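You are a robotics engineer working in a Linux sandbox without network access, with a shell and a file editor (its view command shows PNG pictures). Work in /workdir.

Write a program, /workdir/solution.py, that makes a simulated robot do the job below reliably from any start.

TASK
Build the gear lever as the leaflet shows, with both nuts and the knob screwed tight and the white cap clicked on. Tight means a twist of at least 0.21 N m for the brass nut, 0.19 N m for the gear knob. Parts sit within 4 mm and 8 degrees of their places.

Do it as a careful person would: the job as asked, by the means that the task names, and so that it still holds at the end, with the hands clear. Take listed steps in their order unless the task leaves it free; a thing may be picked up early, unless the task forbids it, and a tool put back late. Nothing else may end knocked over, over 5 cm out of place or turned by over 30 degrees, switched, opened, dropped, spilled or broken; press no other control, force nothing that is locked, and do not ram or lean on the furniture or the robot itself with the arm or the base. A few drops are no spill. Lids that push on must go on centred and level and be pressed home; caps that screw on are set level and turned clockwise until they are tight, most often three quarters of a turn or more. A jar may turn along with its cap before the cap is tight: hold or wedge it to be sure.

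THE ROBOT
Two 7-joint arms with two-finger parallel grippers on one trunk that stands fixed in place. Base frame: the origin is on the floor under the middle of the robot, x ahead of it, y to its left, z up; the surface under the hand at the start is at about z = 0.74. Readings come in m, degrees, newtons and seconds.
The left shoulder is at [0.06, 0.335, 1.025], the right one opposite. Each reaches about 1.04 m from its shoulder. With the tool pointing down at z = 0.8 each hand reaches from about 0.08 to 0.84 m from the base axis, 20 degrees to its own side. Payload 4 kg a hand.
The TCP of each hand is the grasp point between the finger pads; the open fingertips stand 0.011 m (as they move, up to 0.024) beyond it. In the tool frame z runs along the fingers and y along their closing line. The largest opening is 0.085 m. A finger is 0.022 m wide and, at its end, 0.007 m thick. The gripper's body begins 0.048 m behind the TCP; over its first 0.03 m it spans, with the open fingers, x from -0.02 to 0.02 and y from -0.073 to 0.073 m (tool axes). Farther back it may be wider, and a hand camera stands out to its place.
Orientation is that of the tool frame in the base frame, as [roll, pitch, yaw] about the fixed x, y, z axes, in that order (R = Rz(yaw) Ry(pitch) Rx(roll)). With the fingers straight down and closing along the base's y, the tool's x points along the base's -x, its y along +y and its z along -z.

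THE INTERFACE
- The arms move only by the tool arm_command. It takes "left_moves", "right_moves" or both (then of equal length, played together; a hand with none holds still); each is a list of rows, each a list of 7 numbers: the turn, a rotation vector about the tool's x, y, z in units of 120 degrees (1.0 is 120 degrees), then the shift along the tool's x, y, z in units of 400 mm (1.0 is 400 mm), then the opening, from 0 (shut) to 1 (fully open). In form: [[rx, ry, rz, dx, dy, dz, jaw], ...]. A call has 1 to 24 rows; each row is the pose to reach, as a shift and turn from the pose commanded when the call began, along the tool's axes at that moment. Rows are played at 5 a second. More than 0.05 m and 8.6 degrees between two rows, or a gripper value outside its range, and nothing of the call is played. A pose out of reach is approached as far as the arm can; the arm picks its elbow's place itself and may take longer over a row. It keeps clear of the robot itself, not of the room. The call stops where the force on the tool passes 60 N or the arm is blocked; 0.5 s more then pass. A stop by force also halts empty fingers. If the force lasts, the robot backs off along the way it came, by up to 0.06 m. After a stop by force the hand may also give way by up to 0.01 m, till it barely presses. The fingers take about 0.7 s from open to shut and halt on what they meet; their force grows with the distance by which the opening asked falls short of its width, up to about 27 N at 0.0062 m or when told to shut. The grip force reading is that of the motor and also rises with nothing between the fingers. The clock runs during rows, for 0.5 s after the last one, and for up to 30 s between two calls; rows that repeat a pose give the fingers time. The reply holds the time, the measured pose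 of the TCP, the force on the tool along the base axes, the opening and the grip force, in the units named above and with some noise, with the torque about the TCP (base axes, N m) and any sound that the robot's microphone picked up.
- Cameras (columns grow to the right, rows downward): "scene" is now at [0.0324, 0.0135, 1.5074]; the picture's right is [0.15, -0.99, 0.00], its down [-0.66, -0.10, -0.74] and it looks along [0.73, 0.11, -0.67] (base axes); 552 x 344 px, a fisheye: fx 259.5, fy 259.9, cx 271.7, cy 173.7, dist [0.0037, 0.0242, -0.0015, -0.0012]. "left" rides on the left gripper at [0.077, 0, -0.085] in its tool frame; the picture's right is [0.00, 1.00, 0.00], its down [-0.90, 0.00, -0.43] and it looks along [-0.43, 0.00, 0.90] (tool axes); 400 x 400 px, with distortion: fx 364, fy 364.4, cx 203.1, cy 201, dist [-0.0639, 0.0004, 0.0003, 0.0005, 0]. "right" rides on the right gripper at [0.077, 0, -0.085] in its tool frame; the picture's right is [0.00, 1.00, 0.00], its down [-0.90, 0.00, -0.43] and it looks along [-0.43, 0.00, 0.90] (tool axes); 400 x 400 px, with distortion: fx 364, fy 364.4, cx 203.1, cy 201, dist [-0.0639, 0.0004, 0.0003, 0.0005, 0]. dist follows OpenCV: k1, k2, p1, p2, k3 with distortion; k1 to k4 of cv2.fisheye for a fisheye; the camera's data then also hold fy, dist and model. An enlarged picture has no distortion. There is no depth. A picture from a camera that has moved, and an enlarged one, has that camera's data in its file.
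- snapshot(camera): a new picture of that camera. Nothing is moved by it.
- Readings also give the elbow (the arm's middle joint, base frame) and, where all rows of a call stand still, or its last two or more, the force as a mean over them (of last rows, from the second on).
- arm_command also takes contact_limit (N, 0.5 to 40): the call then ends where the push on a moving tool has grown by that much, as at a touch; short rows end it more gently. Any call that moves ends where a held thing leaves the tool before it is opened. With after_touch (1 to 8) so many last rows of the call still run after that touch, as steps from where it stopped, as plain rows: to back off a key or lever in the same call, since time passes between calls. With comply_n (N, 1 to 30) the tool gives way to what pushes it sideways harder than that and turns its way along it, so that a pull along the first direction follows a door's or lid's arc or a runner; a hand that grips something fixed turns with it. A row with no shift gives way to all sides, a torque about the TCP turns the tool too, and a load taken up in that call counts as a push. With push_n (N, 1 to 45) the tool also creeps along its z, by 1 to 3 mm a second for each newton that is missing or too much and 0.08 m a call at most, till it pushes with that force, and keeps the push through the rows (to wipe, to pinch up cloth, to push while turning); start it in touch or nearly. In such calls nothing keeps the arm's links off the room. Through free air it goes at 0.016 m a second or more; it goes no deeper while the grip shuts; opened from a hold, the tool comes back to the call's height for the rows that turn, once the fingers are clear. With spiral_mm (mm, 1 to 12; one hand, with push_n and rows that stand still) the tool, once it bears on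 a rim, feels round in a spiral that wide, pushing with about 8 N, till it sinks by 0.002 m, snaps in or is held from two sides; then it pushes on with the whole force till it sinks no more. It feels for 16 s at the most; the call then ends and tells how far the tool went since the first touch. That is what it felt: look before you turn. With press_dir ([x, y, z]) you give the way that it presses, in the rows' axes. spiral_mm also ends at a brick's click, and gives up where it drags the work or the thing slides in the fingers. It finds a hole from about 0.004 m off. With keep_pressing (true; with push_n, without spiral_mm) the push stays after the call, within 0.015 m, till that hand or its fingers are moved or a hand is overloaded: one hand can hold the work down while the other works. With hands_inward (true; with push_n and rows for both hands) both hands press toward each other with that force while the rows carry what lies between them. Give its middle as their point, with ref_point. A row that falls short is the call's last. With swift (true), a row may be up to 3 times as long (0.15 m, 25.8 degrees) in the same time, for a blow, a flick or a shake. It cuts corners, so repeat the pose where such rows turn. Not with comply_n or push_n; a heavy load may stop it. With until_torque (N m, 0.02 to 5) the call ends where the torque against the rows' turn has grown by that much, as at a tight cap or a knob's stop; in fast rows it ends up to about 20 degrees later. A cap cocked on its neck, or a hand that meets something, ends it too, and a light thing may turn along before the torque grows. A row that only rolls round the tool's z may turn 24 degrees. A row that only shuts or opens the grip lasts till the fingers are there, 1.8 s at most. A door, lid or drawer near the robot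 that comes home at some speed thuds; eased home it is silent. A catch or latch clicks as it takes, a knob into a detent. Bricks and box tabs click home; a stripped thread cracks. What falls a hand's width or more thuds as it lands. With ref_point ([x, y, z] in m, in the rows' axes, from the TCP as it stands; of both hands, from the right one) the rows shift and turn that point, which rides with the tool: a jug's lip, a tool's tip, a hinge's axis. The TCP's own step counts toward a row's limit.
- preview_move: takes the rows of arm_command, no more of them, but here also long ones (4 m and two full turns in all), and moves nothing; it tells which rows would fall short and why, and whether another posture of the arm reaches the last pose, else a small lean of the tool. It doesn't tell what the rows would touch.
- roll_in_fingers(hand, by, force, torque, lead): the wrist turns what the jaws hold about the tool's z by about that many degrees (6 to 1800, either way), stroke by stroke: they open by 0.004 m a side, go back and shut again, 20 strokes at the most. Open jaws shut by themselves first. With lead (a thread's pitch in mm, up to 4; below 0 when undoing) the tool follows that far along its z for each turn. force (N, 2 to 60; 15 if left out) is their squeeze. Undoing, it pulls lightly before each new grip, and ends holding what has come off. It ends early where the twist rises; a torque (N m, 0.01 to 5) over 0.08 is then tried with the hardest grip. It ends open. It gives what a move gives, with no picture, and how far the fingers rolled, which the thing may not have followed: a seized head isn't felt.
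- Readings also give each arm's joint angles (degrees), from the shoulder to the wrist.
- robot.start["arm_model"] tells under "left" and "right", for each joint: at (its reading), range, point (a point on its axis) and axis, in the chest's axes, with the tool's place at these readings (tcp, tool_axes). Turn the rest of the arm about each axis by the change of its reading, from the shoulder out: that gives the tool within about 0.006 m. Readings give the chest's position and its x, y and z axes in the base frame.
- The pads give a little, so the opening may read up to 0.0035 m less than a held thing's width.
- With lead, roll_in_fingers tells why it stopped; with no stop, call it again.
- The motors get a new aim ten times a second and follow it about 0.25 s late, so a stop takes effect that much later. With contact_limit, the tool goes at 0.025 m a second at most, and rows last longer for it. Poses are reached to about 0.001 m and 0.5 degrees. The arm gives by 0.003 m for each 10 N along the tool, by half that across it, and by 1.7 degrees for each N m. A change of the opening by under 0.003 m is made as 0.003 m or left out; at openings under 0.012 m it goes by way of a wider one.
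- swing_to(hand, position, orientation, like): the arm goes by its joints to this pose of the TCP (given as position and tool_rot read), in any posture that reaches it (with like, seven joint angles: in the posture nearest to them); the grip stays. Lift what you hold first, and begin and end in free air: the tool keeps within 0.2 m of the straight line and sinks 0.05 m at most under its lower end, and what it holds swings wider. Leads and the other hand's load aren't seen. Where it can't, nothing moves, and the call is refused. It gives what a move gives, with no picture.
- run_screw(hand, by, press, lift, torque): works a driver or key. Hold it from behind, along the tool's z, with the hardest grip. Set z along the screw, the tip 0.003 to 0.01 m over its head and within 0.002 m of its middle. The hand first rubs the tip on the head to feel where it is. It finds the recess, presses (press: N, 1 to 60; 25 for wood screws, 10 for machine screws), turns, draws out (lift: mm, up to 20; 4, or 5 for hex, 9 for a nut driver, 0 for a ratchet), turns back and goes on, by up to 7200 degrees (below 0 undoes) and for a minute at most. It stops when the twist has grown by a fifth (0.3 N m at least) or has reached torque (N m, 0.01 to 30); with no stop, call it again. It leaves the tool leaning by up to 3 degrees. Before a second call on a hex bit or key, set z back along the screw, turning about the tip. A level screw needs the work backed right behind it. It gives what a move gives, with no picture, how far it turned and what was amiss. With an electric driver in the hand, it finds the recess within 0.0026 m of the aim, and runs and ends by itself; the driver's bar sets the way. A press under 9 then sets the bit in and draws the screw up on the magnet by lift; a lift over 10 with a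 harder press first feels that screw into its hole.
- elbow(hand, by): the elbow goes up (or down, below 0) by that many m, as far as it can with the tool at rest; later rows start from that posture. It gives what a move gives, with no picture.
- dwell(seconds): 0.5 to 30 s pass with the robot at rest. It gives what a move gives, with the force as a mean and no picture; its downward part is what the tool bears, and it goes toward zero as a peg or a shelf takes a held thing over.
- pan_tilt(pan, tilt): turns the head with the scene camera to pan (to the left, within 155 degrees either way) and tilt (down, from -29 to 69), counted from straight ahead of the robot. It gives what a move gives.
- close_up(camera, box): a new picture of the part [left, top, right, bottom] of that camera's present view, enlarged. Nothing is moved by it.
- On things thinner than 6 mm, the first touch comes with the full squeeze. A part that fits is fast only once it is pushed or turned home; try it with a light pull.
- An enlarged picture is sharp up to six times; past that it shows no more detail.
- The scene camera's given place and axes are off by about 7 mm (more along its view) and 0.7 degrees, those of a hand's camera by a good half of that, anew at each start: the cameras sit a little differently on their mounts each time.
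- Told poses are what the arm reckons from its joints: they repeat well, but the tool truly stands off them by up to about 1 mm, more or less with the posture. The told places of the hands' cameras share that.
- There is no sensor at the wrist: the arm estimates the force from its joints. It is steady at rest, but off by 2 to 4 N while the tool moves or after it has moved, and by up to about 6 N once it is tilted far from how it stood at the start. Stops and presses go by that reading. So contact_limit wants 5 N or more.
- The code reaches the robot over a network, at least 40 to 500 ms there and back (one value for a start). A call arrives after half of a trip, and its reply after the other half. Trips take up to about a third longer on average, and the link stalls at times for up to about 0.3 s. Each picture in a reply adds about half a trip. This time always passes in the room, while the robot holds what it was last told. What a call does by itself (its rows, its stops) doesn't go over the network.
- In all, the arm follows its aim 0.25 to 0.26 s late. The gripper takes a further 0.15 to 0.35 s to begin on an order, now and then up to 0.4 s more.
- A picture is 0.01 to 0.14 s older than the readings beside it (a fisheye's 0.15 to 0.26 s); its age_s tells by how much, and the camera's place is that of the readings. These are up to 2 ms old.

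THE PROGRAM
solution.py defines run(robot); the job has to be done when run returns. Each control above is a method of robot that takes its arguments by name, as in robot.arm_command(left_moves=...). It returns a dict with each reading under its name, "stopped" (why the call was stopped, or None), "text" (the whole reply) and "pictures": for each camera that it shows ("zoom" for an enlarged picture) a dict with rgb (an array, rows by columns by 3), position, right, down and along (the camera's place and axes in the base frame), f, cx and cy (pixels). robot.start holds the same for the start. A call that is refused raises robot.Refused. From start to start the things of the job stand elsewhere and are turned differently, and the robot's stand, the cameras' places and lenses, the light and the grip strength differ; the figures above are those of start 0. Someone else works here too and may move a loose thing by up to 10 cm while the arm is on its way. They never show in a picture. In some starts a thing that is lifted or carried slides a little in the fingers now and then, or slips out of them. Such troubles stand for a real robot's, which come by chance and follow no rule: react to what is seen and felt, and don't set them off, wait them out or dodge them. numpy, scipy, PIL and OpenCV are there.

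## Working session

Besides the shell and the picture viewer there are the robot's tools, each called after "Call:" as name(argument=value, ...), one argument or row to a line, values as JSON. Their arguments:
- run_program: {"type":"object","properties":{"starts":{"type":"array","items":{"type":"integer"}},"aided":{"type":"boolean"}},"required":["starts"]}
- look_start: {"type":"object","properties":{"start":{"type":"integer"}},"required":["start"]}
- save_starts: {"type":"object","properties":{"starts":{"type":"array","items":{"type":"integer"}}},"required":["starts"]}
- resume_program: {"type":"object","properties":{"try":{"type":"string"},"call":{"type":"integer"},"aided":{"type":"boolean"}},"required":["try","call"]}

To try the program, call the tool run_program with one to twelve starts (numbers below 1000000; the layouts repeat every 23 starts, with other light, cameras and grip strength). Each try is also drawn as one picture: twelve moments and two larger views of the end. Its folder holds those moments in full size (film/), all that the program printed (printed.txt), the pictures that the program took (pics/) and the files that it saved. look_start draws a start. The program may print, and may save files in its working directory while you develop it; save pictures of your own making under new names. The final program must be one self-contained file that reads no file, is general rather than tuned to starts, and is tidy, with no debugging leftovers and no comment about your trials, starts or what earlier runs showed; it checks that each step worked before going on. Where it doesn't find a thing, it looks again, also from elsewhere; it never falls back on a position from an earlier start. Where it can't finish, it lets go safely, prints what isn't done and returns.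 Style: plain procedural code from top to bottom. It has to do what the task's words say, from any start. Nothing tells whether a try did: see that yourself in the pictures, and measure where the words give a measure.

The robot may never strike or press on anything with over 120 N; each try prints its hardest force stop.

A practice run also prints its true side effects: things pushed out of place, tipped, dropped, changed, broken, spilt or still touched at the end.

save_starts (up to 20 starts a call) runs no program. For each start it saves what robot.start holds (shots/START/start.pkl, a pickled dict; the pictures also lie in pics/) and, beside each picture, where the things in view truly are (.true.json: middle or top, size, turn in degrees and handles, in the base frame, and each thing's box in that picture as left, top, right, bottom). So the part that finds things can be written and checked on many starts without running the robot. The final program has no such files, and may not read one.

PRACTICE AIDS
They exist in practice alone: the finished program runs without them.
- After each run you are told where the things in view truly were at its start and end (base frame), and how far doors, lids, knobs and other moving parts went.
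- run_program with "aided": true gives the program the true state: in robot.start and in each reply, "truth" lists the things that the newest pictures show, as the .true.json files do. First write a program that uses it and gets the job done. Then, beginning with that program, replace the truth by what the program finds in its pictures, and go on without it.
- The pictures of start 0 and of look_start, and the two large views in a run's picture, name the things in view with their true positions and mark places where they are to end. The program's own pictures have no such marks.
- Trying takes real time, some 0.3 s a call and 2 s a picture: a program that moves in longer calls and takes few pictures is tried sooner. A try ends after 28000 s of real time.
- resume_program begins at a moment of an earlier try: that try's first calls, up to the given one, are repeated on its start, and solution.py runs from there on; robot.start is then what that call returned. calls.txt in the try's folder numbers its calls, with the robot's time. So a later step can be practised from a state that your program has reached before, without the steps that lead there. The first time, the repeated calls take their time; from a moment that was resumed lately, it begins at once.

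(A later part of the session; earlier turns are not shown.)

```bash
cd /workdir; cat src/i_job.py
```

```text
# ---------------------------------------------------------------- knowing where things are

def get_bearings():
    """Finds the housing with each hand and calibrates its camera on it; then finds all other things."""
    views = []
    glide('right', shift(0, max(0.0, right_wall() + 0.24 - tool('right')[1, 3]), 0) @ tool('right'))
    for hand in SIDE:
        own = survey(hand, 0.06 * (S['troubles'] % 3))
        S['gains'][hand] = colour_gains(own)
        find_fixtures(['housing'], own)
        if 'housing' not in S['fixtures']:
            raise RuntimeError('the housing is not to be seen')
        calibrate(hand)
        views += own
    take_stock(views, [step.name for step in STEPS])


def take_stock(views, wanted):
    """Finds the large things that are not known yet, and the wanted parts."""
    find_fixtures(['housing', 'board', 'board', 'tray', 'leaflet', 'shirts'], views)
    for name, pose in S['fixtures'].items():
        explain(views, name, pose, 0.0015 if 'board' in name else 0.004)
    S['parts'] = find_parts(wanted, free_spots((0.26, -0.7), (0.95, 0.65)), views)


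def still_loose():
    names = [step.name for step in STEPS if step not in S['built']]
    for name, _ in S['held'].values():
        names.remove(name)
    return names


def search(nearer, spare=()):
    """Looks over the whole table anew. spare: parts of which more candidates are wanted than there are."""
    views = [view for hand in SIDE for view in survey(hand, nearer)]
    before = S['fixtures']
    S['fixtures'] = {name: pose for name, pose in before.items()
                     if name not in SUPPORTS or fit(SHAPES[name][:1], pose, views, (2, 2, 0.1, 0.01, 0.01, 1))[1] > 0.3}
    take_stock(views, still_loose() + list(spare))
    S['fixtures'] = before | S['fixtures']
    if S['fixtures']['housing'][:3, 0] @ before['housing'][:3, 0] < 0:
        S['fixtures']['housing'] = S['fixtures']['housing'] @ turn('z', 180)


def housing_views(target, size, sides, many):
    """Views of a point on the housing from several sides; the housing's pose is measured in them."""
    hand = nearer_hand(target)
    sights = [sight_from(toward_shoulder(hand, target) + side, slant) for side, slant in sides]
    S['opening'][hand] = FULL_OPENING
    views = look_round(hand, target, size, open_first(sights, target[None] + UP * 0.03), many)
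    pose, score = fit(SHAPES['housing'], S['fixtures']['housing'], views, (5, 5, 0.01, 0.01, 0.01, 3), 4.0)
    if score > 0.22:
        S['fixtures']['housing'] = pose
    return views


def search_housing(name):
    """Looks for a part that has fallen onto the housing or hangs on a guide."""
    sides = (0, 8), (-90, 35), (90, 35), (0, 45), (-50, 30), (50, 30), (-90, 15), (90, 15)
    views = housing_views(carried(S['fixtures']['housing'], UP * 0.06), 0.24, sides, 4)
    S['parts'] = [(name, pose) for pose in fallen(name, views)] + S['parts']


def best_of_kind(name):
    """Looks closely at the known parts of a kind till one shows well; gives the best score and part.

    One that doesn't show is forgotten, and one at which grips have failed counts for less."""
    best = 0.0, None
    for part in [part for part in S['parts'] if part[0] == name]:
        score, pose = close_look(part)
        S['parts'] = [other for other in S['parts'] if other is not part] + [(name, pose)] * int(score > 0.2)
        score -= 0.06 * sum(np.linalg.norm(goal[:3, 3] - centre(name, pose)) < 0.04 for _, goal in S['failed'])
        best = max(best, (score, (name, pose)), key=lambda found: found[0])
        if score > 0.45:
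            break
    return best


def locate(name):
    """A loose part of this kind with its pose from close by. If none is where it was, it is sought anew."""
    offers = [best_of_kind(name)]
    if offers[0][0] < 0.33:
        if S['troubles']:
            search_housing(name)
            offers.append(best_of_kind(name))
        if offers[-1][0] < 0.45:
            search((0.0, 0.0, 0.2, 0.06)[S['troubles'] % 4], [name] * (1 + S['troubles'] // 2))
            offers.append(best_of_kind(name))
    score, part = max(offers, key=lambda offer: offer[0])
    if score < max(0.2, 0.33 - 0.025 * S['troubles']):
        raise RuntimeError(f'the {name} is not to be found')
    twins = [other for other in S['parts'] if other[0] == name and sunk(*other, [part]) < 0.05]
    S['parts'] = [part] + twins[:still_loose().count(name) - 1] + [other for other in S['parts'] if other[0] != name and sunk(*other, [part]) < 0.15]
    return part


def note_built(step, foot):
    """Counts a part with the housing from now on, at this height; with None, no longer."""
    S['built'] = {other: z for other, z in (S['built'] | {step: foot}).items() if z is not None}
    SHAPES['housing'] = SHAPES['bare housing'] + [solid | {'at': solid['at'] + [other.x, 0, z]} for other, z in S['built'].items() for solid in SHAPES[other.name]]


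def surroundings(step, foot):
    """The solids of the housing and of the other parts in it, in the frame of a step's part."""
    solids = [(solid, 0.0, 0.0) for solid in SHAPES['bare housing']]
    solids += [(solid, other.x, z) for other, z in S['built'].items() if other != step for solid in SHAPES[other.name]]
    return [solid | {'at': solid['at'] + [x - step.x, 0, z - foot]} for solid, x, z in solids]


def find_housing(hand):
    """Measures the housing's pose with the camera of the hand that is to work on it."""
    pose = S['fixtures']['housing']
    view = look(hand, carried(pose, UP * 0.05), 0.2)
    pose, score = fit(SHAPES['housing'], pose, [view], (5, 5, 0.01, 0.01, 0.01, 3), 4.0)
    if score < 0.22:
        search(0.0)
        raise RuntimeError('the housing was not where it had been')
    S['fixtures']['housing'] = pose


def aim(hand, step):
    """The pose for a part just put on, in line with the top of its guide; the lever has some play."""
    find_housing(hand)
    place = place_of(step, step.put_on)
    if step.x or step.name == 'plate' or step.clear < 0.1:
        return place
    guide = next(other for other in STEPS if other.name == ('knob' if step.name == 'cap' else 'lever'))
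    pose, top = place_of(guide, guide.seated), 2 * middle_of(guide.name)
    view = look(hand, carried(pose, top - UP * 0.01), 0.06)
    pose, _ = fit(body(guide.name), pose, [view], (0.01, 0.01, 0.01, 2, 2, 0.01), 2.5, pivot=UP * (0.045 - guide.seated), others=surroundings(guide, guide.seated))
    return placed(place, np.r_[carried(pose, top)[:2], place[2, 3]])


def shows(step, foot, views):
    """Whether these views show a part at this height in its place."""
    place, others = place_of(step, foot), surroundings(step, foot)
    pose, score = fit(body(step.name), place, views, (2, 2, 2, 2, 2, 1), 2.0, pivot=middle_of(step.name), others=others)
    return score > max(0.3, 0.39 - 0.015 * S['troubles']) and np.linalg.norm(centre(step.name, pose) - centre(step.name, place)) < 0.004


def in_place(step, feet):
    """Whether a part sits at one of these heights in its place, to a look from several sides."""
    sides = [(side, slant) for slant in (50, 30) for side in (-50, 0, 50, -90, 90)]
    views = housing_views(centre(step.name, place_of(step, feet[0])), 0.19, sides, 3)
    return any(shows(step, foot, views) for foot in feet)


def check(hand, step, foot):
    """Makes sure by sight that a part sits in its place."""
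    note_built(step, foot)
    if not shows(step, foot, part_views(hand, step.name, place_of(step, foot))) and not in_place(step, [foot]):
        note_built(step, None)
        S['astray'] = True
        raise RuntimeError(f'the {step.name} does not show in its place')


# ---------------------------------------------------------------- putting parts in

def seating(hand, step):
    """The cost of putting a held part in as it is gripped, and the best turn for that round its axis."""
    grip, heights = inverse(S['held'][hand][1]), relief()
    costs = turn_costs(hand, step, step.put_on, grip, SWEEPS.get(step.name, 0), (padded(heights, 1), padded(heights, 8)))
    costs += np.abs(postures(hand, place_of(step, step.clear) @ TURNS @ grip)[1][:, 6] - joints(hand)[6]) / 200 + 100 * (slant_of(grip) > 40)
    if S['spin known']:
        costs[np.arange(len(TURNS)) % 12 > 0] = np.inf
    return costs.min(), TURNS[costs.argmin()]


def downward(hand):
    """Straight down in the tool's axes."""
    return (-tool(hand)[2, :3]).tolist()


def round_axis(pose, axis_point, degrees):
    """A pose turned clockwise round the vertical through a point."""
    return shift(axis_point) @ turn('z', -degrees) @ shift(-axis_point) @ pose


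def turn_held(hand, degrees):
    """Turns a held part clockwise round its own axis."""
    start = tool(hand)
    foot = (start @ S['held'][hand][1])[:3, 3]
    play(hand, [round_axis(start, foot, part) for part in np.linspace(0, degrees, degrees // 8 + 2)[1:]])


def sight_tang(hand):
    """The held lever's pose, spin included, as the other hand's camera sees it against the housing."""
    housing, pose = S['fixtures']['housing'], tool(hand) @ S['held'][hand][1]
    target, helper = pose[:3, 3] + UP * 0.005, OTHER[hand]
    across = heading(housing) + 90 + 180 * (abs((heading(housing) - toward_shoulder(helper, target) + 270) % 360 - 180) > 90)
    sides = sorted((-55, 0, 55, -110, 110), key=lambda side: abs((across + side - toward_shoulder(helper, target) + 180) % 360 - 180))
    views, sights = [], [sight_from(across + side, slant) for slant in (58, 45) for side in sides]
    for _ in range(2):
        views += look_round(helper, target, 0.11, sights, 1)
        park(helper)
    if not views and S['spin known']:
        return pose
    seen, _ = fit(SHAPES['housing'], housing, views, (5, 5, 5, 0.1, 0.1, 0.3), 3.0, pivot=UP * 0.045)
    pose, _ = fit(body('lever'), seen @ inverse(housing) @ pose, views, (3, 3, 4, 1, 1, 0.01), 3.0, pivot=UP * 0.04)
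    fits = [fit(SHAPES['lever'][1:], pose @ turn('z', spin), views, (0.5, 0.5, 1, 0.1, 0.1, 10), 0.8, others=body('lever')) for spin in range(0, 180, 15)]
    pose, score = fit(SHAPES['lever'], max(fits, key=lambda found: found[1])[0], views, (1, 1, 1, 0.5, 0.5, 3), 0.5, pivot=UP * 0.04, finest=0.2)
    if score < 0.3:
        raise RuntimeError('the tang does not show over its slot')
    return housing @ inverse(seen) @ pose


def line_up(hand, step):
    """Brings the held lever's tang over its slot and gives the tool's pose for having it seated; None if it stands across."""
    pose = sight_tang(hand)
    S['held'][hand], S['spin known'] = ('lever', inverse(tool(hand)) @ pose), True
    spin = (heading(pose) - heading(S['fixtures']['housing']) + 90) % 180 - 90
    if abs(spin) > 12:
        return None
    goal = shift(place_of(step, step.seated)[:3, 3] - pose[:3, 3]) @ round_axis(tool(hand), pose[:3, 3], spin)
    settle(hand, placed(goal, np.r_[goal[:2, 3], tool(hand)[2, 3]]))
    return goal


def peck(hand, goal):
    """Tries the lever's tang at spots and spins close by, lifting it in between so that it stays straight in the fingers."""
    start, foot = tool(hand), (tool(hand) @ S['held'][hand][1])[:3, 3]
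    for aside, spin in ((0.4, 0), (-0.4, 0), (0, 3), (0, -3), (0.8, 0), (-0.8, 0), (0.4, 3), (-0.4, -3), (0.4, -3), (-0.4, 3), (1.2, 0), (-1.2, 0)):
        over = shift(S['fixtures']['housing'][:3, 1] * aside / 1000 + UP * 0.005) @ round_axis(start, foot, spin)
        rise(hand, over[2, 3] - tool(hand)[2, 3])
        settle(hand, over)
        if feel(hand, shift(0, 0, goal[2, 3] - over[2, 3]) @ over) < 0.008:
            break


def lower(hand, step, goal):
    """Lowers a held part till the tool is as low as the goal; where it catches, it is felt into its opening."""
    for first in (True, False):
        short = feel(hand, shift(0, 0, goal[2, 3] - tool(hand)[2, 3]) @ tool(hand))
        if short < 0.0035 or not holds(hand, step.name):
            return True
        if first and step.name == 'lever':
            peck(hand, goal)
        elif first:
            command(hand, [row(hand)] * 2, push_n=10, spiral_mm=4, press_dir=downward(hand))
    return False


def hover(hand, step, spin):
    """Carries a held part over its place and lines it up; gives the tool's pose for having it put on, if it lines up."""
    station = lookout(place_of(step, step.clear) @ spin @ inverse(S['held'][hand][1]))
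    station = shift(0, 0, max(0.0, intrusion(padded(relief(), 10), [station], hand_points(hand))[0])) @ station
    travel(hand, within_reach(hand, station))
    measure_grip(hand)
    goal = aim(hand, step) @ spin @ inverse(S['held'][hand][1])
    above = shift(0, 0, step.clear - step.put_on) @ goal
    glide(hand, within_reach(hand, placed(above, np.r_[above[:2, 3], max(tool(hand)[2, 3], above[2, 3])])), 0.02)
    settle(hand, above)
    return line_up(hand, step) if step.name == 'lever' else goal


def put_in(hand, step, goal):
    """Lowers a held part into its place, lets go and looks at it."""
    name, above = step.name, tool(hand)[2, 3]
    lowest = np.clip(intrusion(padded(relief(), 3), [goal], open_points(name, 0.005))[0], -0.001, step.slide)
    if not lower(hand, step, shift(0, 0, lowest) @ goal):
        rise(hand, above - tool(hand)[2, 3])
        raise RuntimeError(f'the {name} does not go in')
    if name in SWEEPS:
        turn_held(hand, SWEEPS[name])
    let_go(hand)
    rise(hand, max(0.03, above - tool(hand)[2, 3] + 0.015))
    check(hand, step, step.put_on)


def fit_part(step):
    """Fetches a step's part, grips it anew or passes it on till a hand can put it in, and puts it in.

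    The spring has no room for the fingers of both hands: it is laid down instead."""
    if S['astray'] and not S['held']:
        if step.slide and S['troubles'] % 2:
            push_down(step)
        if in_place(step, np.unique(np.linspace(step.seated, step.put_on, 3))):
            return note_built(step, step.put_on)
    for _ in range(8):
        if not S['held']:
            part = locate(step.name)
            S['astray'] = False
            pick_up(part, step)
        hand, = S['held']
        if measure_grip(hand) < 0.2:
            set_down(hand, tool(hand) @ S['held'][hand][1])
            continue
        cost, spin = seating(hand, step)
        other_way = detour(step.name, inverse(S['held'][hand][1]))
        if cost < min(other_way + 6, 100):
            goal = hover(hand, step, spin)
            if goal is not None:
                return put_in(hand, step, goal)
        elif other_way < HAND_OVER:
            set_down(hand)
        elif step.name == 'spring':
            set_down(hand, tool_down(0) @ S['held'][hand][1])
        else:
            hand_over(hand, step)
    raise RuntimeError(f'no grip on the {step.name} serves to put it in')


# ---------------------------------------------------------------- screwing and pressing

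def go_to_work(step, choices, opening, foot):
    """Brings the handier hand over a part's place, clear of the part with its foot this high.

    choices: (cost, grip, sweep). Gives the hand, the sweep, and the tool's pose for the part seated."""
    heights = relief()
    rooms = padded(heights, 3), padded(heights, 8)
    offers = [(cost + turn_cost, hand, spin @ grip, sweep) for cost, grip, sweep in choices for hand in SIDE
              for spin, turn_cost in zip(TURNS, turn_costs(hand, step, step.seated, grip, sweep, rooms))]
    cost, hand, grip, sweep = min(offers, key=lambda offer: offer[0])
    if cost > 100:
        raise RuntimeError(f'no hand reaches the {step.name}')
    S['opening'][hand] = opening
    height = foot + 2 * middle_of(step.name)[2] + 0.012 - carried(grip, UP * fingertip(opening))[2]
    travel(hand, within_reach(hand, shift(0, 0, 0.015) @ place_of(step, height) @ grip))
    find_housing(hand)
    settle(hand, place_of(step, height) @ grip)
    return hand, sweep, place_of(step, step.seated) @ grip


def fingertips_on(step, opening):
    """Choices for go_to_work that set the fingertips on a part's top."""
    top = shift(2 * middle_of(step.name))
    return [(0.0, top @ tool_down(0, slant) @ shift(0, 0, -fingertip(opening) - 0.011 * np.tan(np.radians(abs(slant)))), 0) for slant in (0, -12, 12, -20, 20)]


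def push_down(step):
    """Runs the fingertips down both sides of a part's guide, and works the part down if it is caught on the way."""
    opening = {'plate': 0.02, 'spacer': 0.012}.get(step.name, 0.015)
    hand, _, goal = go_to_work(step, fingertips_on(step, opening), opening, step.clear - 0.005)
    start = tool(hand)
    goal = shift(0, 0, max(0.002, intrusion(padded(relief(), 1), [goal], gripper_points(opening))[0])) @ goal
    if feel(hand, goal, 8) > 0.002:
        command(hand, [row(hand)] * 2, push_n=8, spiral_mm=2, press_dir=downward(hand))
        feel(hand, placed(goal, np.r_[tool(hand)[:2, 3], min(goal[2, 3], tool(hand)[2, 3])]), 8)
    glide(hand, start, 0.02)
    jaws(hand, 0.06)


def stroke(hand, start, axis_point, sweep):
    """Rows that turn the tool from a pose clockwise round a vertical axis, or back."""
    upright = lean(-start[:3, 2]) < 2
    turns = np.linspace(0, sweep, int(abs(sweep)) // (24 if upright else 8) + 2)[1:]
    return [row(hand, turn('z', degrees) if upright else inverse(start) @ round_axis(start, axis_point, degrees)) for degrees in turns]


def wring(hand, name, start, axis_point, sweep, **options):
    """One stroke on a screwed part: grips, turns, opens and turns back. Gives whether the turn was stopped with the part in the fingers."""
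    stopped = command(hand, [row(hand, opening=SQUEEZE[name])] + stroke(hand, start, axis_point, sweep), **options)
    stopped = bool(stopped) and holds(hand, name)
    jaws(hand, BANDS[name][2] + 0.009)
    gone = (45 - heading(tool(hand) @ inverse(start))) % 360 - 45
    command(hand, stroke(hand, tool(hand), axis_point, -gone))
    if np.linalg.norm((tool(hand) - start)[:3, 3]) > 0.0012 or np.linalg.norm(turn_vector(inverse(start) @ tool(hand))) > 4:
        settle(hand, start)
    return stopped


def wring_till(work, ending, most, **options):
    """Makes strokes till the last few were stopped, or not, as ending lists it; gives whether it came to that."""
    stops = []
    while stops[-len(ending):] != ending and len(stops) < most:
        stops.append(wring(*work, **options))
    return stops[-len(ending):] == ending


def tighten(step):
    """Runs a part down its thread, and goes on till the twist says twice running that it is tight.

    The wrist springs back from a stop by torque, so the last strokes are plain ones, on which the fingers slip.
    Each of these takes the part a little farther, so a weak grip makes more of them on the slim nuts."""
    choices = [(cost + 270 / sweep, grip, sweep) for cost, grip in grips(step.name) if slant_of(grip) < 35
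               for sweep in (45, 60, 90, 120, 180)[:5 if slant_of(grip) < 2 else 3]]
    hand, sweep, start = go_to_work(step, choices, BANDS[step.name][2] + 0.009, step.put_on)
    if feel(hand, start) > 0.003:
        rise(hand, 0.04)
        raise RuntimeError(f'the fingers do not get round the {step.name}')
    work = hand, step.name, start, place_of(step, 0)[:3, 3], sweep
    for _ in range(THREAD // sweep):
        wring(*work)
    tight = wring_till(work, [True] * 2, 1080 // sweep, until_torque=min(TIGHT[step.name], S['strength'] * BANDS[step.name][2] / 3))
    wring_till(work, [False] * 4, 12)
    for _ in range(16 if step.name == 'nut' and S['strength'] < 26 else 450 // sweep - 4):
        wring(*work)
    rise(hand, 0.05)
    check(hand, step, step.seated)
    if not tight and S['troubles'] < 3:
        raise RuntimeError(f'the {step.name} does not get tight')
    if not tight:
        print(f'The {step.name} is down on its seat, but was not felt to be tight.')


def click(step):
    """Presses the cap home with the shut fingertips till it is heard to snap, or bears the hardest push."""
    hand, _, goal = go_to_work(step, fingertips_on(step, 0.0), 0.0, step.put_on + 0.006)
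    feel(hand, shift(0, 0, -0.003) @ goal)
    for force in (32, 42):
        if 'snap' in call('arm_command', **{hand + '_moves': [row(hand)] * 8}, push_n=force, press_dir=downward(hand))['text']:
            break
    rise(hand, 0.05)
    jaws(hand, 0.06)
    check(hand, step, step.seated)


# ---------------------------------------------------------------- the job

def persist(action, *arguments):
    """Does something, and begins it anew where it goes wrong."""
    S.update(failed=[], astray=False)
    for attempt in range(10):
        S['troubles'] = attempt
        try:
            return action(*arguments)
        except RuntimeError as trouble:
            print(f'Trouble: {trouble}.')
        for hand, (name, _) in list(S['held'].items()):
            jaws(hand, 0.0)
            if not holds(hand, name):
                let_go(hand)
                S['astray'] = True
    raise LookupError('it went wrong again and again')


def build_in(step):
    if step not in S['built']:
        fit_part(step)
    if step.name in TIGHT:
        tighten(step)
    if step.name == 'cap':
        click(step)


def begin(robot):
    S.clear()
    SHAPES.update(make_shapes())
    SHAPES['bare housing'] = SHAPES['housing']
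    S.update(robot=robot, now=robot.start, fixtures={}, parts=[], built={}, held={}, gains={},
             opening={hand: FULL_OPENING for hand in SIDE}, mount={hand: np.zeros(6) for hand in SIDE})


def clear_hands():
    for hand in SIDE:
        with suppress(RuntimeError):
            if hand in S['held']:
                set_down(hand, tool(hand) @ S['held'][hand][1])
        with suppress(RuntimeError):
            park(hand)


def run(robot):
    begin(robot)
    steps = list(STEPS)
    try:
        persist(get_bearings)
        while steps:
            persist(build_in, steps[0])
            steps.pop(0)
        print('The gear lever is built.')
    except LookupError as reason:
        print(f'Given up, as {reason}. Not done: ' + ', '.join(step.name for step in steps) + '.')
    clear_hands()
```

```bash
cd /workdir; cat /tmp/dry.py; cat /tmp/d2.py; cat /tmp/lv.py; cat lg.sh; for s in 21 36 42 39; do grep -B4 -A12 snap runs/028_start$s/log.txt | cut -c1-200; echo ----; done
```

```text
import sys; sys.path.insert(0,'/workdir')
from dbg import *
import inspect
cv2.setNumThreads(1)
OUT=[]; TR={'spin':0}
def setpose(h,T,j=None):
    S['now'][h+'_position']=T[:3,3].copy(); S['now'][h+'_tool_rot']=Rotation.from_matrix(T[:3,:3]).as_euler('xyz',degrees=True); S['now'][h+'_joint angles']=postures(h,[T])[1][0] if j is None else j
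def follow(h,poses):
    a=joints(h)[None]; P=tool(h)
    for Q in poses:
        m=np.r_[(Q-P)[:3,3],Rotation.from_matrix(Q[:3,:3]@P[:3,:3].T).as_rotvec()]*[1,SIDE[h],1,SIDE[h],1,SIDE[h]]; ch=0.
        for _ in range(2):
            ax,pt=chain(a+ch/2); J=np.c_[np.cross(ax,pt[:,-1:]-pt),ax]
            ch=np.degrees(J@np.linalg.solve(J.transpose(0,2,1)@J+1e-5*np.eye(6),m[None,:,None]))[...,0]
        a=a+ch; P=Q
        TR['gap']=min(TR['gap'],arm_gap(h,chain(a)[1])[0])
        if (np.abs(a)>RANGES+3).any() and OUT[-1:]!=['LIMIT']: OUT.append('LIMIT')
    setpose(h,P,a[0]); S['now']['time_s']+=0.2*len(poses)+0.8
def fcall(control,**a):
    if control=='elbow':
        h=a['hand']; j=postures(h,[tool(h)])[1][0]; setpose(h,tool(h),joints(h)+(j-joints(h)+180)%360-180)
    if control=='swing_to': OUT.append('SWING'); setpose(a['hand'],home(a['hand']))
    return {'text':'snap','stopped':None}
def fplay(h,poses,**o): follow(h,poses); S['now'][h+'_width']=BANDS[S['held'][h][0]][2] if h in S['held'] else S['opening'][h]
def fjaws(h,o): S['opening'][h]=o
_route=route
def froute(h,g):
    t,p=_route(h,g)
    from scipy.spatial import cKDTree
    o=OTHER[h]; d=cKDTree(carried(tool(o),hand_points(o))).query(np.concatenate([carried(q,hand_points(h)) for q in p]),distance_upper_bound=0.05)[0].min()
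    if d<0.03: OUT.append('NEAR%.0f'%(d*1000))
    if t>8: OUT.append('%s:%s t%.0f'%(h[0],[f.function for f in inspect.stack()[2:5] if f.function!='travel'][0],t))
    return t,p
def spy(n,f):
    g=getattr(main,n)
    def w(*a,**k):
        r=g(*a,**k); OUT.append(f(r,*a)); return r
    setattr(main,n,w)
def ffit(solids,pose,views,*a,**k):
    if solids[0] is SHAPES['lever'][1] : return pose,0.6
    if len(solids)==2 and solids[0] is SHAPES['lever'][0]:
        if not S['spin known']: pose=pose@turn('z',TR['spin'])
    return pose,0.6*(len(views)>0)
main.call=fcall; main.play=fplay; main.jaws=fjaws; main.route=froute; main.fit=ffit; main.look=lambda h,t,s:{}; main.holds=lambda h,n:True
main.refind=lambda part,views:(0.6*(len(views)>0),part[1]); main.command=lambda *a,**k:None; main.wring=lambda *a,**k:bool(k)
spy('take',lambda r,h,n,p,g,*a:'TAKE-%s%.0f'%(h[0],slant_of(g))); spy('set_down',lambda *a:'DOWN'); spy('seating',lambda r,*a:'s%.0f'%r[0])
spy('go_to_work',lambda r,*a:'WORK-%s%d/%.0f'%(r[0][0],r[1],lean(-r[2][:3,2])))
_lr=look_round
def flr(h,t,s,si,m):
    v=_lr(h,t,s,si,m)
    if len(v)<m: OUT.append('FEW%d/%d'%(len(v),m))
    return v
main.look_round=flr
def start(run,k=0,housing=None,spin=0):
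    St=pickle.load(open('/workdir/runs/%s/state%d.pkl'%(run,k),'rb'))
    class R: start={'time_s':0,'left_gripper_force':30,'right_gripper_force':30,'left_width':0.085,'right_width':0.085}
    begin(R); S.update(fixtures=St['fixtures'],parts=St['parts']); TR.update(spin=spin,gap=9); OUT.clear()
    for f in sorted(glob.glob('/workdir/runs/%s/fits/*.pkl'%run))[:60]:
        D=pickle.load(open(f,'rb'))
        if D['who']=='refind' and D['found'][1]>0.4:
            S['parts']=[(n,D['found'][0]) if n==D['name'] and np.linalg.norm(centre(n,p)-centre(n,D['found'][0]))<0.03 else (n,p) for n,p in S['parts']]
    if housing is not None: S['fixtures']['housing']=shift(housing[0],housing[1],TABLE)@turn('z',housing[2])
    for i,z in St['built'].items(): note_built(STEPS[i],z)
    for h in SIDE: setpose(h,shift(0.42,0.03+0.43*SIDE[h],1.02)@tool_down(20*SIDE[h]))
def do(i):
    S.update(failed=[],astray=False,troubles=0); OUT.append('|%d'%i)
    try: build_in(STEPS[i])
    except RuntimeError as e: OUT.append('ERROR '+str(e)); S['held'].clear(); note_built(STEPS[i],STEPS[i].seated)
def report(*a): print(*a,' '.join(OUT),'gap %.0f'%(TR['gap']*1000),'time %.0f'%S['now']['time_s'],flush=True)
exec(open('/tmp/dry.py').read())
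for run,h in eval(sys.argv[1]):
    t=time.time(); start(run,0,h,60)
    for i in range(14): do(i)
    clear_hands(); report(run,h,'cpu%.0f'%(time.time()-t))
import sys; sys.path.insert(0,'/workdir')
from dbg import *
run=sys.argv[1]
St=pickle.load(open('runs/'+run+'/state1.pkl','rb'))
S.update(fixtures=St['fixtures'],parts=[p for p in St['parts'] if p[0]!='lever'],now={},opening={'left':0.085,'right':0.085},held={},built={})
step=STEPS[1]; H=relief(); rooms=padded(H,3),padded(H,8)
print(S['fixtures']['housing'][:3,3])
for hand in SIDE:
  for c,g in grips('lever'):
    if slant_of(g)<35:
        poses=place_of(step,step.put_on)@TURNS@g; raised=shift(0,0,step.clear-step.put_on)@poses
        a=np.maximum(postures(hand,poses)[0],postures(hand,raised)[0])
        print(hand,'c%.1f'%c,'slant %.0f'%(slant_of(g)*np.sign(g[0,2]+1e-9)),'z %.0f'%(g[2,3]*1000),'%.1f'%turn_costs(hand,step,step.put_on,g,180,rooms).min(),' '.join('%.0f'%x if x<100 else 'X' for x in a))
#!/bin/bash
# lg.sh RUN STEP : the log of one step
sed -n "/STEP $2 /,/STEP $(($2+1)) /p" runs/$1/log.txt | grep -v " elbow " | awk '!(/measure_grip/ && last==$1) {print} {last=/measure_grip/?$1:-1}' | cut -c1-${4:-190} | head -${3:-60}
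1123 1842   fit187 find_housing housing 0.40 moved [-1.0 -1.5 -0.6] [-0. -0.  0.] 
1124 1842   fit188 aim knob 0.67 moved [0.7 -0.2 0.4] [-0.1 -0.3 -0. ] tilt 0.4
1130 1851   feel short 0.0 dz 0.6
1130 1851   lowered True foot [0.6 0.7 0.6] [-1.5, 1.5, 5.0]
1131 1852     arm_command right {}  ['heard: snap'] [564.0 30.7 953.4] [-1.9, 1.6, 2.7]
1133 1853   fit189 shows cap 0.70 moved [0.6 -0.9 -1.1] [-0.2 -0.1 -0.1] tilt 0.3
1133 1853  click
1136 1860   fit190 find_housing housing 0.53 moved [1.5 1.2 0.0] [-0.  0. -0.] 
1140 1865   work left sweep 0 lean 0 [ 38.5  41.6  19.8  58.6 -12.8  81.4 -75.6]
1141 1867   feel short 0.0 dz 2.9
1142 1869     arm_command left {'push_n': 32}  [] [575.5 39.7 964.3] [-2.1, 2.0, 31.1]
1143 1871     arm_command left {'push_n': 42}  [] [576.4 39.4 964.3] [-3.4, 2.9, 41.9]
1147 1875   fit191 shows cap 0.79 moved [-1.1 0.5 -1.0] [0.1 0.1 0. ] tilt 0.1
1147 1875 PRINT The gear lever is built.
1148 1879 END cpu 302 MB 431
----
1119 1965   fit173 find_housing housing 0.55 moved [0.2 -0.0 0.0] [ 0. -0.  0.] 
1120 1965   fit174 aim knob 0.79 moved [0.3 0.5 0.0] [ 0.2 -0.1  0. ] tilt 0.3
1126 1973   feel short 0.0 dz 1.7
1126 1973   lowered True foot [0.5 -0.5 1.1] [-1.5, -1.2, 3.0]
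1127 1974     arm_command right {}  ['heard: snap'] [690.3 -56.9 954.9] [-1.4, -0.3, 2.1]
1129 1976   fit175 shows cap 0.78 moved [0.5 0.3 -0.8] [ 0.1 -0.1  0. ] tilt 0.2
1129 1976  click
1131 1978   fit176 find_housing housing 0.53 moved [0.1 -0.1 0.0] [ 0. -0. -0.] 
1135 1983   work right sweep 0 lean 12 [18.5 47.4 -9.5 47.8  5.3 73.4  8.2]
1136 1984   feel short 0.0 dz 3.3
1137 1987     arm_command right {'push_n': 32}  [] [689.4 -59.7 966.4] [-4.6, -3.3, 31.3]
1138 1989     arm_command right {'push_n': 42}  [] [690.3 -59.4 966.1] [-6.4, -3.8, 42.2]
1142 1993   fit177 shows cap 0.75 moved [0.6 0.6 -1.1] [-0.1 -0.1 -0. ] tilt 0.1
1142 1993 PRINT The gear lever is built.
1143 1997 END cpu 284 MB 431
----
1128 1952   fit164 find_housing housing 0.59 moved [0.5 -1.6 0.1] [-0.  -0.   0.1] 
1129 1952   fit165 aim knob 0.82 moved [0.2 0.3 0.0] [ 0.1 -0.1  0. ] tilt 0.1
1135 1961   feel short 0.0 dz 2.0
1135 1961   lowered True foot [-0.1 0.3 0.9] [-0.2, -0.7, 3.5]
1136 1962     arm_command right {}  ['heard: snap'] [689.6 19.5 955.7] [-0.1, -0.7, 1.3]
1138 1964   fit166 shows cap 0.81 moved [0.1 -0.2 -1.1] [-0.1  0.  -0. ] tilt 0.1
1138 1964  click
1141 1971   fit167 find_housing housing 0.52 moved [0.8 1.7 0.2] [ 0.   0.  -0.1] 
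1145 1978   work left sweep 0 lean 12 [30.  50.3 12.4 41.1 -9.9 77.6  1.3]
1146 1979   feel short 0.0 dz 3.0
1147 1982     arm_command left {'push_n': 32}  [] [693.9 22.5 966.2] [-4.0, 3.7, 31.5]
1148 1984     arm_command left {'push_n': 42} stopped in row 8 (left hand): the arm was blocked; the commanded pose is now the measured one [] [695.4 21.8 966.9] [-2.1, 2.8, 1.8]
1151 1987   fit168 shows cap 0.76 moved [1.2 -0.7 -1.1] [-0.4 -0.1 -0.1] tilt 0.4
1151 1987 PRINT The gear lever is built.
1152 1991 END cpu 230 MB 430
----
 901 1571   fit171 find_housing housing 0.56 moved [-0.4 -0.2 -0.0] [-0.  0.  0.] 
 902 1571   fit172 aim knob 0.78 moved [0.6 0.1 0.1] [ 0.  -0.3  0. ] tilt 0.3
 908 1578   feel short 0.0 dz 2.2
 908 1578   lowered True foot [-0.8 -0.0 1.2] [1.3, -0.8, 1.7]
 909 1580     arm_command right {}  ['heard: snap'] [647.1 -10.6 954.8] [0.1, -1.5, -0.6]
 911 1581   fit173 shows cap 0.77 moved [0.8 0.2 -1.1] [-0.1 -0.1 -0. ] tilt 0.1
 911 1581  click
 914 1588   fit174 find_housing housing 0.53 moved [-1.4 0.2 -0.3] [ 0.  -0.  -0.1] 
 918 1593   work left sweep 0 lean 12 [ 27.   48.4 -17.1  47.1  20.7  77.  -41.4]
 919 1595   feel short 0.0 dz 3.3
 920 1597     arm_command left {'push_n': 32}  [] [644.0 -12.2 966.0] [-2.0, 0.5, 31.3]
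 921 1599     arm_command left {'push_n': 42}  [] [645.0 -12.7 966.1] [-4.7, 2.2, 42.7]
 925 1603   fit175 shows cap 0.78 moved [1.1 1.5 -1.0] [0.  0.1 0. ] tilt 0.1
 925 1603 PRINT The gear lever is built.
 926 1607 END cpu 239 MB 430
----
```

```bash
cd /workdir; time python3 /tmp/d2.py "[('028_start22',None)]" 2>&1 | cut -c1-220 | head -80
```

```text
<string>:24: UserWarning: Gimbal lock detected. Setting third angle to zero since it is not possible to uniquely determine all angles.
/workdir/main.py:1055: UserWarning: Gimbal lock detected. Setting third angle to zero since it is not possible to uniquely determine all angles.
  call('elbow', hand=hand, by=min(0.35, float(below * (1 - (9 / degrees) ** 2))))
028_start22 None cpu36 |0 TAKE-l30 s10 |1 TAKE-l90 s226 TAKE-r15 s4 s7 |2 TAKE-r30 s8 |3 l:take t17 TAKE-l8 s111 DOWN TAKE-r15 s5 |4 l:take t13 TAKE-l15 s8 |5 l:take t10 TAKE-l30 s10 |6 TAKE-r15 s7 |7 TAKE-r0 s4 WORK-r90
real	0m37.373s
user	0m35.805s
sys	0m1.183s
```

```bash
cd /workdir; time python3 /tmp/d2.py "[('028_start22',None)]" 2>/dev/null | fold -w 200; ./lg.sh 028_start22 8 50 200; ./lg.sh 028_start22 7 30 200
```

```text
028_start22 None cpu36 |0 TAKE-l30 s10 |1 TAKE-l90 s226 TAKE-r15 s4 s7 |2 TAKE-r30 s8 |3 l:take t17 TAKE-l8 s111 DOWN TAKE-r15 s5 |4 l:take t13 TAKE-l15 s8 |5 l:take t10 TAKE-l30 s10 |6 TAKE-r15 s7 |7
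 TAKE-r0 s4 WORK-r90/7 |8 TAKE-r0 s112 DOWN TAKE-l0 s109 DOWN TAKE-l0 s110 DOWN TAKE-l0 s110 DOWN TAKE-l0 s108 DOWN TAKE-l0 s109 DOWN l:look_round t12 TAKE-l0 s109 DOWN l:look_round t12 TAKE-l0 s108 D
OWN ERROR no grip on the nut serves to put it in |9 TAKE-r15 s6 |10 TAKE-r15 s5 |11 TAKE-r15 s7 |12 TAKE-r15 s7 WORK-r60/15 |13 TAKE-r15 s7 WORK-r0/20 gap 204 time 724
 573 1198 STEP 8 nut cpu 205
 581 1211   fit127 refind nut 0.64 3 views at [654 -204 758] moved [0 1 -2] tilt 0.0
 581 1211  take right nut slant 0 lean 0 tip 3.5 clearance 9
 584 1220   fit128 take nut 0.12 moved [-0.7 -2.3 -0.0] [ 0.  -0.1 -0. ] tilt 0.1
 584 1220 PRINT Trouble: the nut is no longer where it was.
 592 1234   fit129 refind nut 0.09 3 views at [675 -186 769] moved [21 17 11] tilt 10.5
 603 1265   fit130 fallen nut 4 [('0.23', '[-128 -97 27]', 'tilt 176.6')]
 605 1293     swing_to right {}  [] [500.3 -249.4 1040.0] [-0.9, 0.1, 1.1]
 613 1308   fit131 refind nut 0.12 3 views at [703 -219 771] moved [-8 -5 3] tilt 173.2
 613 1308  search
 656 1356 stock ['housing', 'second board', 'first board', 'tray', 'leaflet', 'shirts'] [('collar', '[742 -287 759]'), ('boot', '[776 -371 767]'), ('knob', '[823 -267 769]'), ('nut', '[664 -268 759]')
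 664 1401   fit132 refind nut 0.61 3 views at [664 -267 758] moved [-1 0 -1] tilt 0.0
 664 1401  take right nut slant 0 lean 0 tip 3.5 clearance 9
 666 1408   fit133 take nut 0.52 moved [-0.3 -0.0 -0.0] [ 0.  -0.5  0. ] tilt 0.5
 669 1413   feel short 0.0 dz 0.1
 670 1415   took nut w 28.1 35.0 [1.3, 0.0, 2.0]
 672 1417   fit134 measure_grip nut 0.56 moved [0.2 0.5 -0.0] [-0.  -0.1  0. ] tilt 0.6
 672 1417  seating right 112.1
 672 1417  set_down
 674 1423   feel short 0.0 dz 1.0
 683 1438   fit137 refind nut 0.63 3 views at [440 -1 747] moved [-1 -1 1] tilt 0.0
 683 1438  take left nut slant 0 lean 0 tip 3.5 clearance 9
 686 1450   fit138 take nut 0.61 moved [-0.7 -1.4 -0.0] [-0.1 -0.6  0. ] tilt 0.6
 691 1458   feel short 0.0 dz 0.2
 692 1460   took nut w 27.5 34.8 [-0.9, 1.8, 1.1]
 694 1462   fit139 measure_grip nut 0.67 moved [0.3 -0.7 -0.0] [ 0.  -0.1 -0. ] tilt 0.8
 694 1462  seating left 110.4
 694 1462  set_down
 697 1468   feel short 0.0 dz 1.2
 709 1494   fit142 refind nut 0.58 3 views at [400 -2 747] moved [-0 -2 1] tilt 0.0
 709 1494  take left nut slant 0 lean 0 tip 3.5 clearance 9
 714 1514   fit143 take nut 0.61 moved [0.1 1.4 -0.0] [ 0.1 -0.6 -0. ] tilt 0.6
 719 1522   feel short 0.0 dz -0.5
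 720 1524   took nut w 27.5 34.6 [-1.7, -0.1, 0.9]
 722 1526   fit144 measure_grip nut 0.67 moved [-0.5 0.2 -0.0] [-0.  -0.1  0. ] tilt 0.8
 722 1526  seating left 109.1
 722 1526  set_down
 724 1530   feel short 0.0 dz 1.9
 737 1560   fit147 refind nut 0.60 3 views at [400 -1 747] moved [1 -1 1] tilt 0.0
 737 1560  take left nut slant 0 lean 0 tip 3.5 clearance 9
 740 1572   fit148 take nut 0.55 moved [1.0 -0.2 -0.0] [ 0.1 -0.8  0. ] tilt 0.8
 744 1579   feel short 0.0 dz -0.2
 745 1581   took nut w 28.1 34.7 [0.3, 0.2, 0.8]
 747 1583   fit149 measure_grip nut 0.61 moved [0.0 -0.4 -0.0] [-0.  -0.1 -0. ] tilt 0.9
 747 1583  seating left 109.7
 747 1583  set_down
 749 1588   feel short 0.0 dz 1.0
 759 1609   fit152 refind nut 0.60 3 views at [438 0 747] moved [-1 -0 1] tilt 0.0
 759 1609  take left nut slant 0 lean 0 tip 3.5 clearance 9
 763 1624   fit153 take nut 0.54 moved [-0.2 -0.0 -0.0] [-0.1 -0.8 -0. ] tilt 0.8
 402  802 STEP 7 nut cpu 199
 409  814   fit115 refind nut 0.65 3 views at [663 -267 758] moved [-0 0 -2] tilt 0.0
 409  814  take right nut slant 0 lean 0 tip 3.5 clearance 9
 413  829   fit116 take nut 0.64 moved [-0.5 -0.2 -0.0] [-0.2 -0.6  0. ] tilt 0.6
 418  837   feel short 0.0 dz -0.2
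 419  839   took nut w 28.1 34.9 [0.9, -1.0, 0.4]
 421  841   fit117 measure_grip nut 0.60 moved [-0.1 -1.1 -0.0] [-0.  -0.1  0. ] tilt 0.7
 421  841  seating right 2.7
 423  846   fit120 measure_grip nut 0.60 moved [-1.4 1.5 -0.0] [-0.  -0.1  0. ] tilt 0.5
 424  846   fit123 find_housing housing 0.57 moved [0.3 -0.5 0.0] [-0.  0.  0.] 
 428  855     arm_command right {'contact_limit': 10} stopped in row 3 (right hand): the force on the tool changed by as much as was asked; the commanded pose now lies on the row's line, as far along 
 428  855   feel short 9.5 dz 9.5
 429  859     arm_command right {'push_n': 10, 'spiral_mm': 4} stopped in row 2 (right hand): it sank and bears again, or is held from two sides; the commanded pose is now the measured one ['stopped i
 430  860   feel short 0.0 dz 0.7
 430  860   lowered True foot [-1.7 0.4 -0.3] [-0.6, -0.8, 4.2]
 434  866   fit124 shows nut 0.67 moved [-0.1 0.6 -0.9] [-0.  -0.4  0. ] tilt 0.5
 434  866  tighten
 436  870   fit125 find_housing housing 0.64 moved [-0.2 -0.3 -0.0] [ 0. -0. -0.] 
 440  877   work right sweep 90 lean 7 [ 11.3  59.2 -19.2  42.3  11.2  75.3  45.1]
 441  879   feel short 0.0 dz -0.3
 572 1198   twists 90/0.08 90/-0.16 90/0.12 90/-0.04 90/-0.08 90/-0.15 90/-0.33 90/0.35 90/0.33 90/-0.07 90/0.09 90/-0.07 90/0.02 90/0.19 90/-0.09 90/-0.20 90/-0.13 90/-0.11 90/0.14 90/-0.10 90/-0.09 
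 573 1198   fit126 shows nut 0.55 moved [-0.1 -0.0 -1.0] [-0.  -0.4 -0. ] tilt 0.4
 573 1198 STEP 8 nut cpu 205
real	0m36.204s
user	0m35.255s
sys	0m1.052s
```

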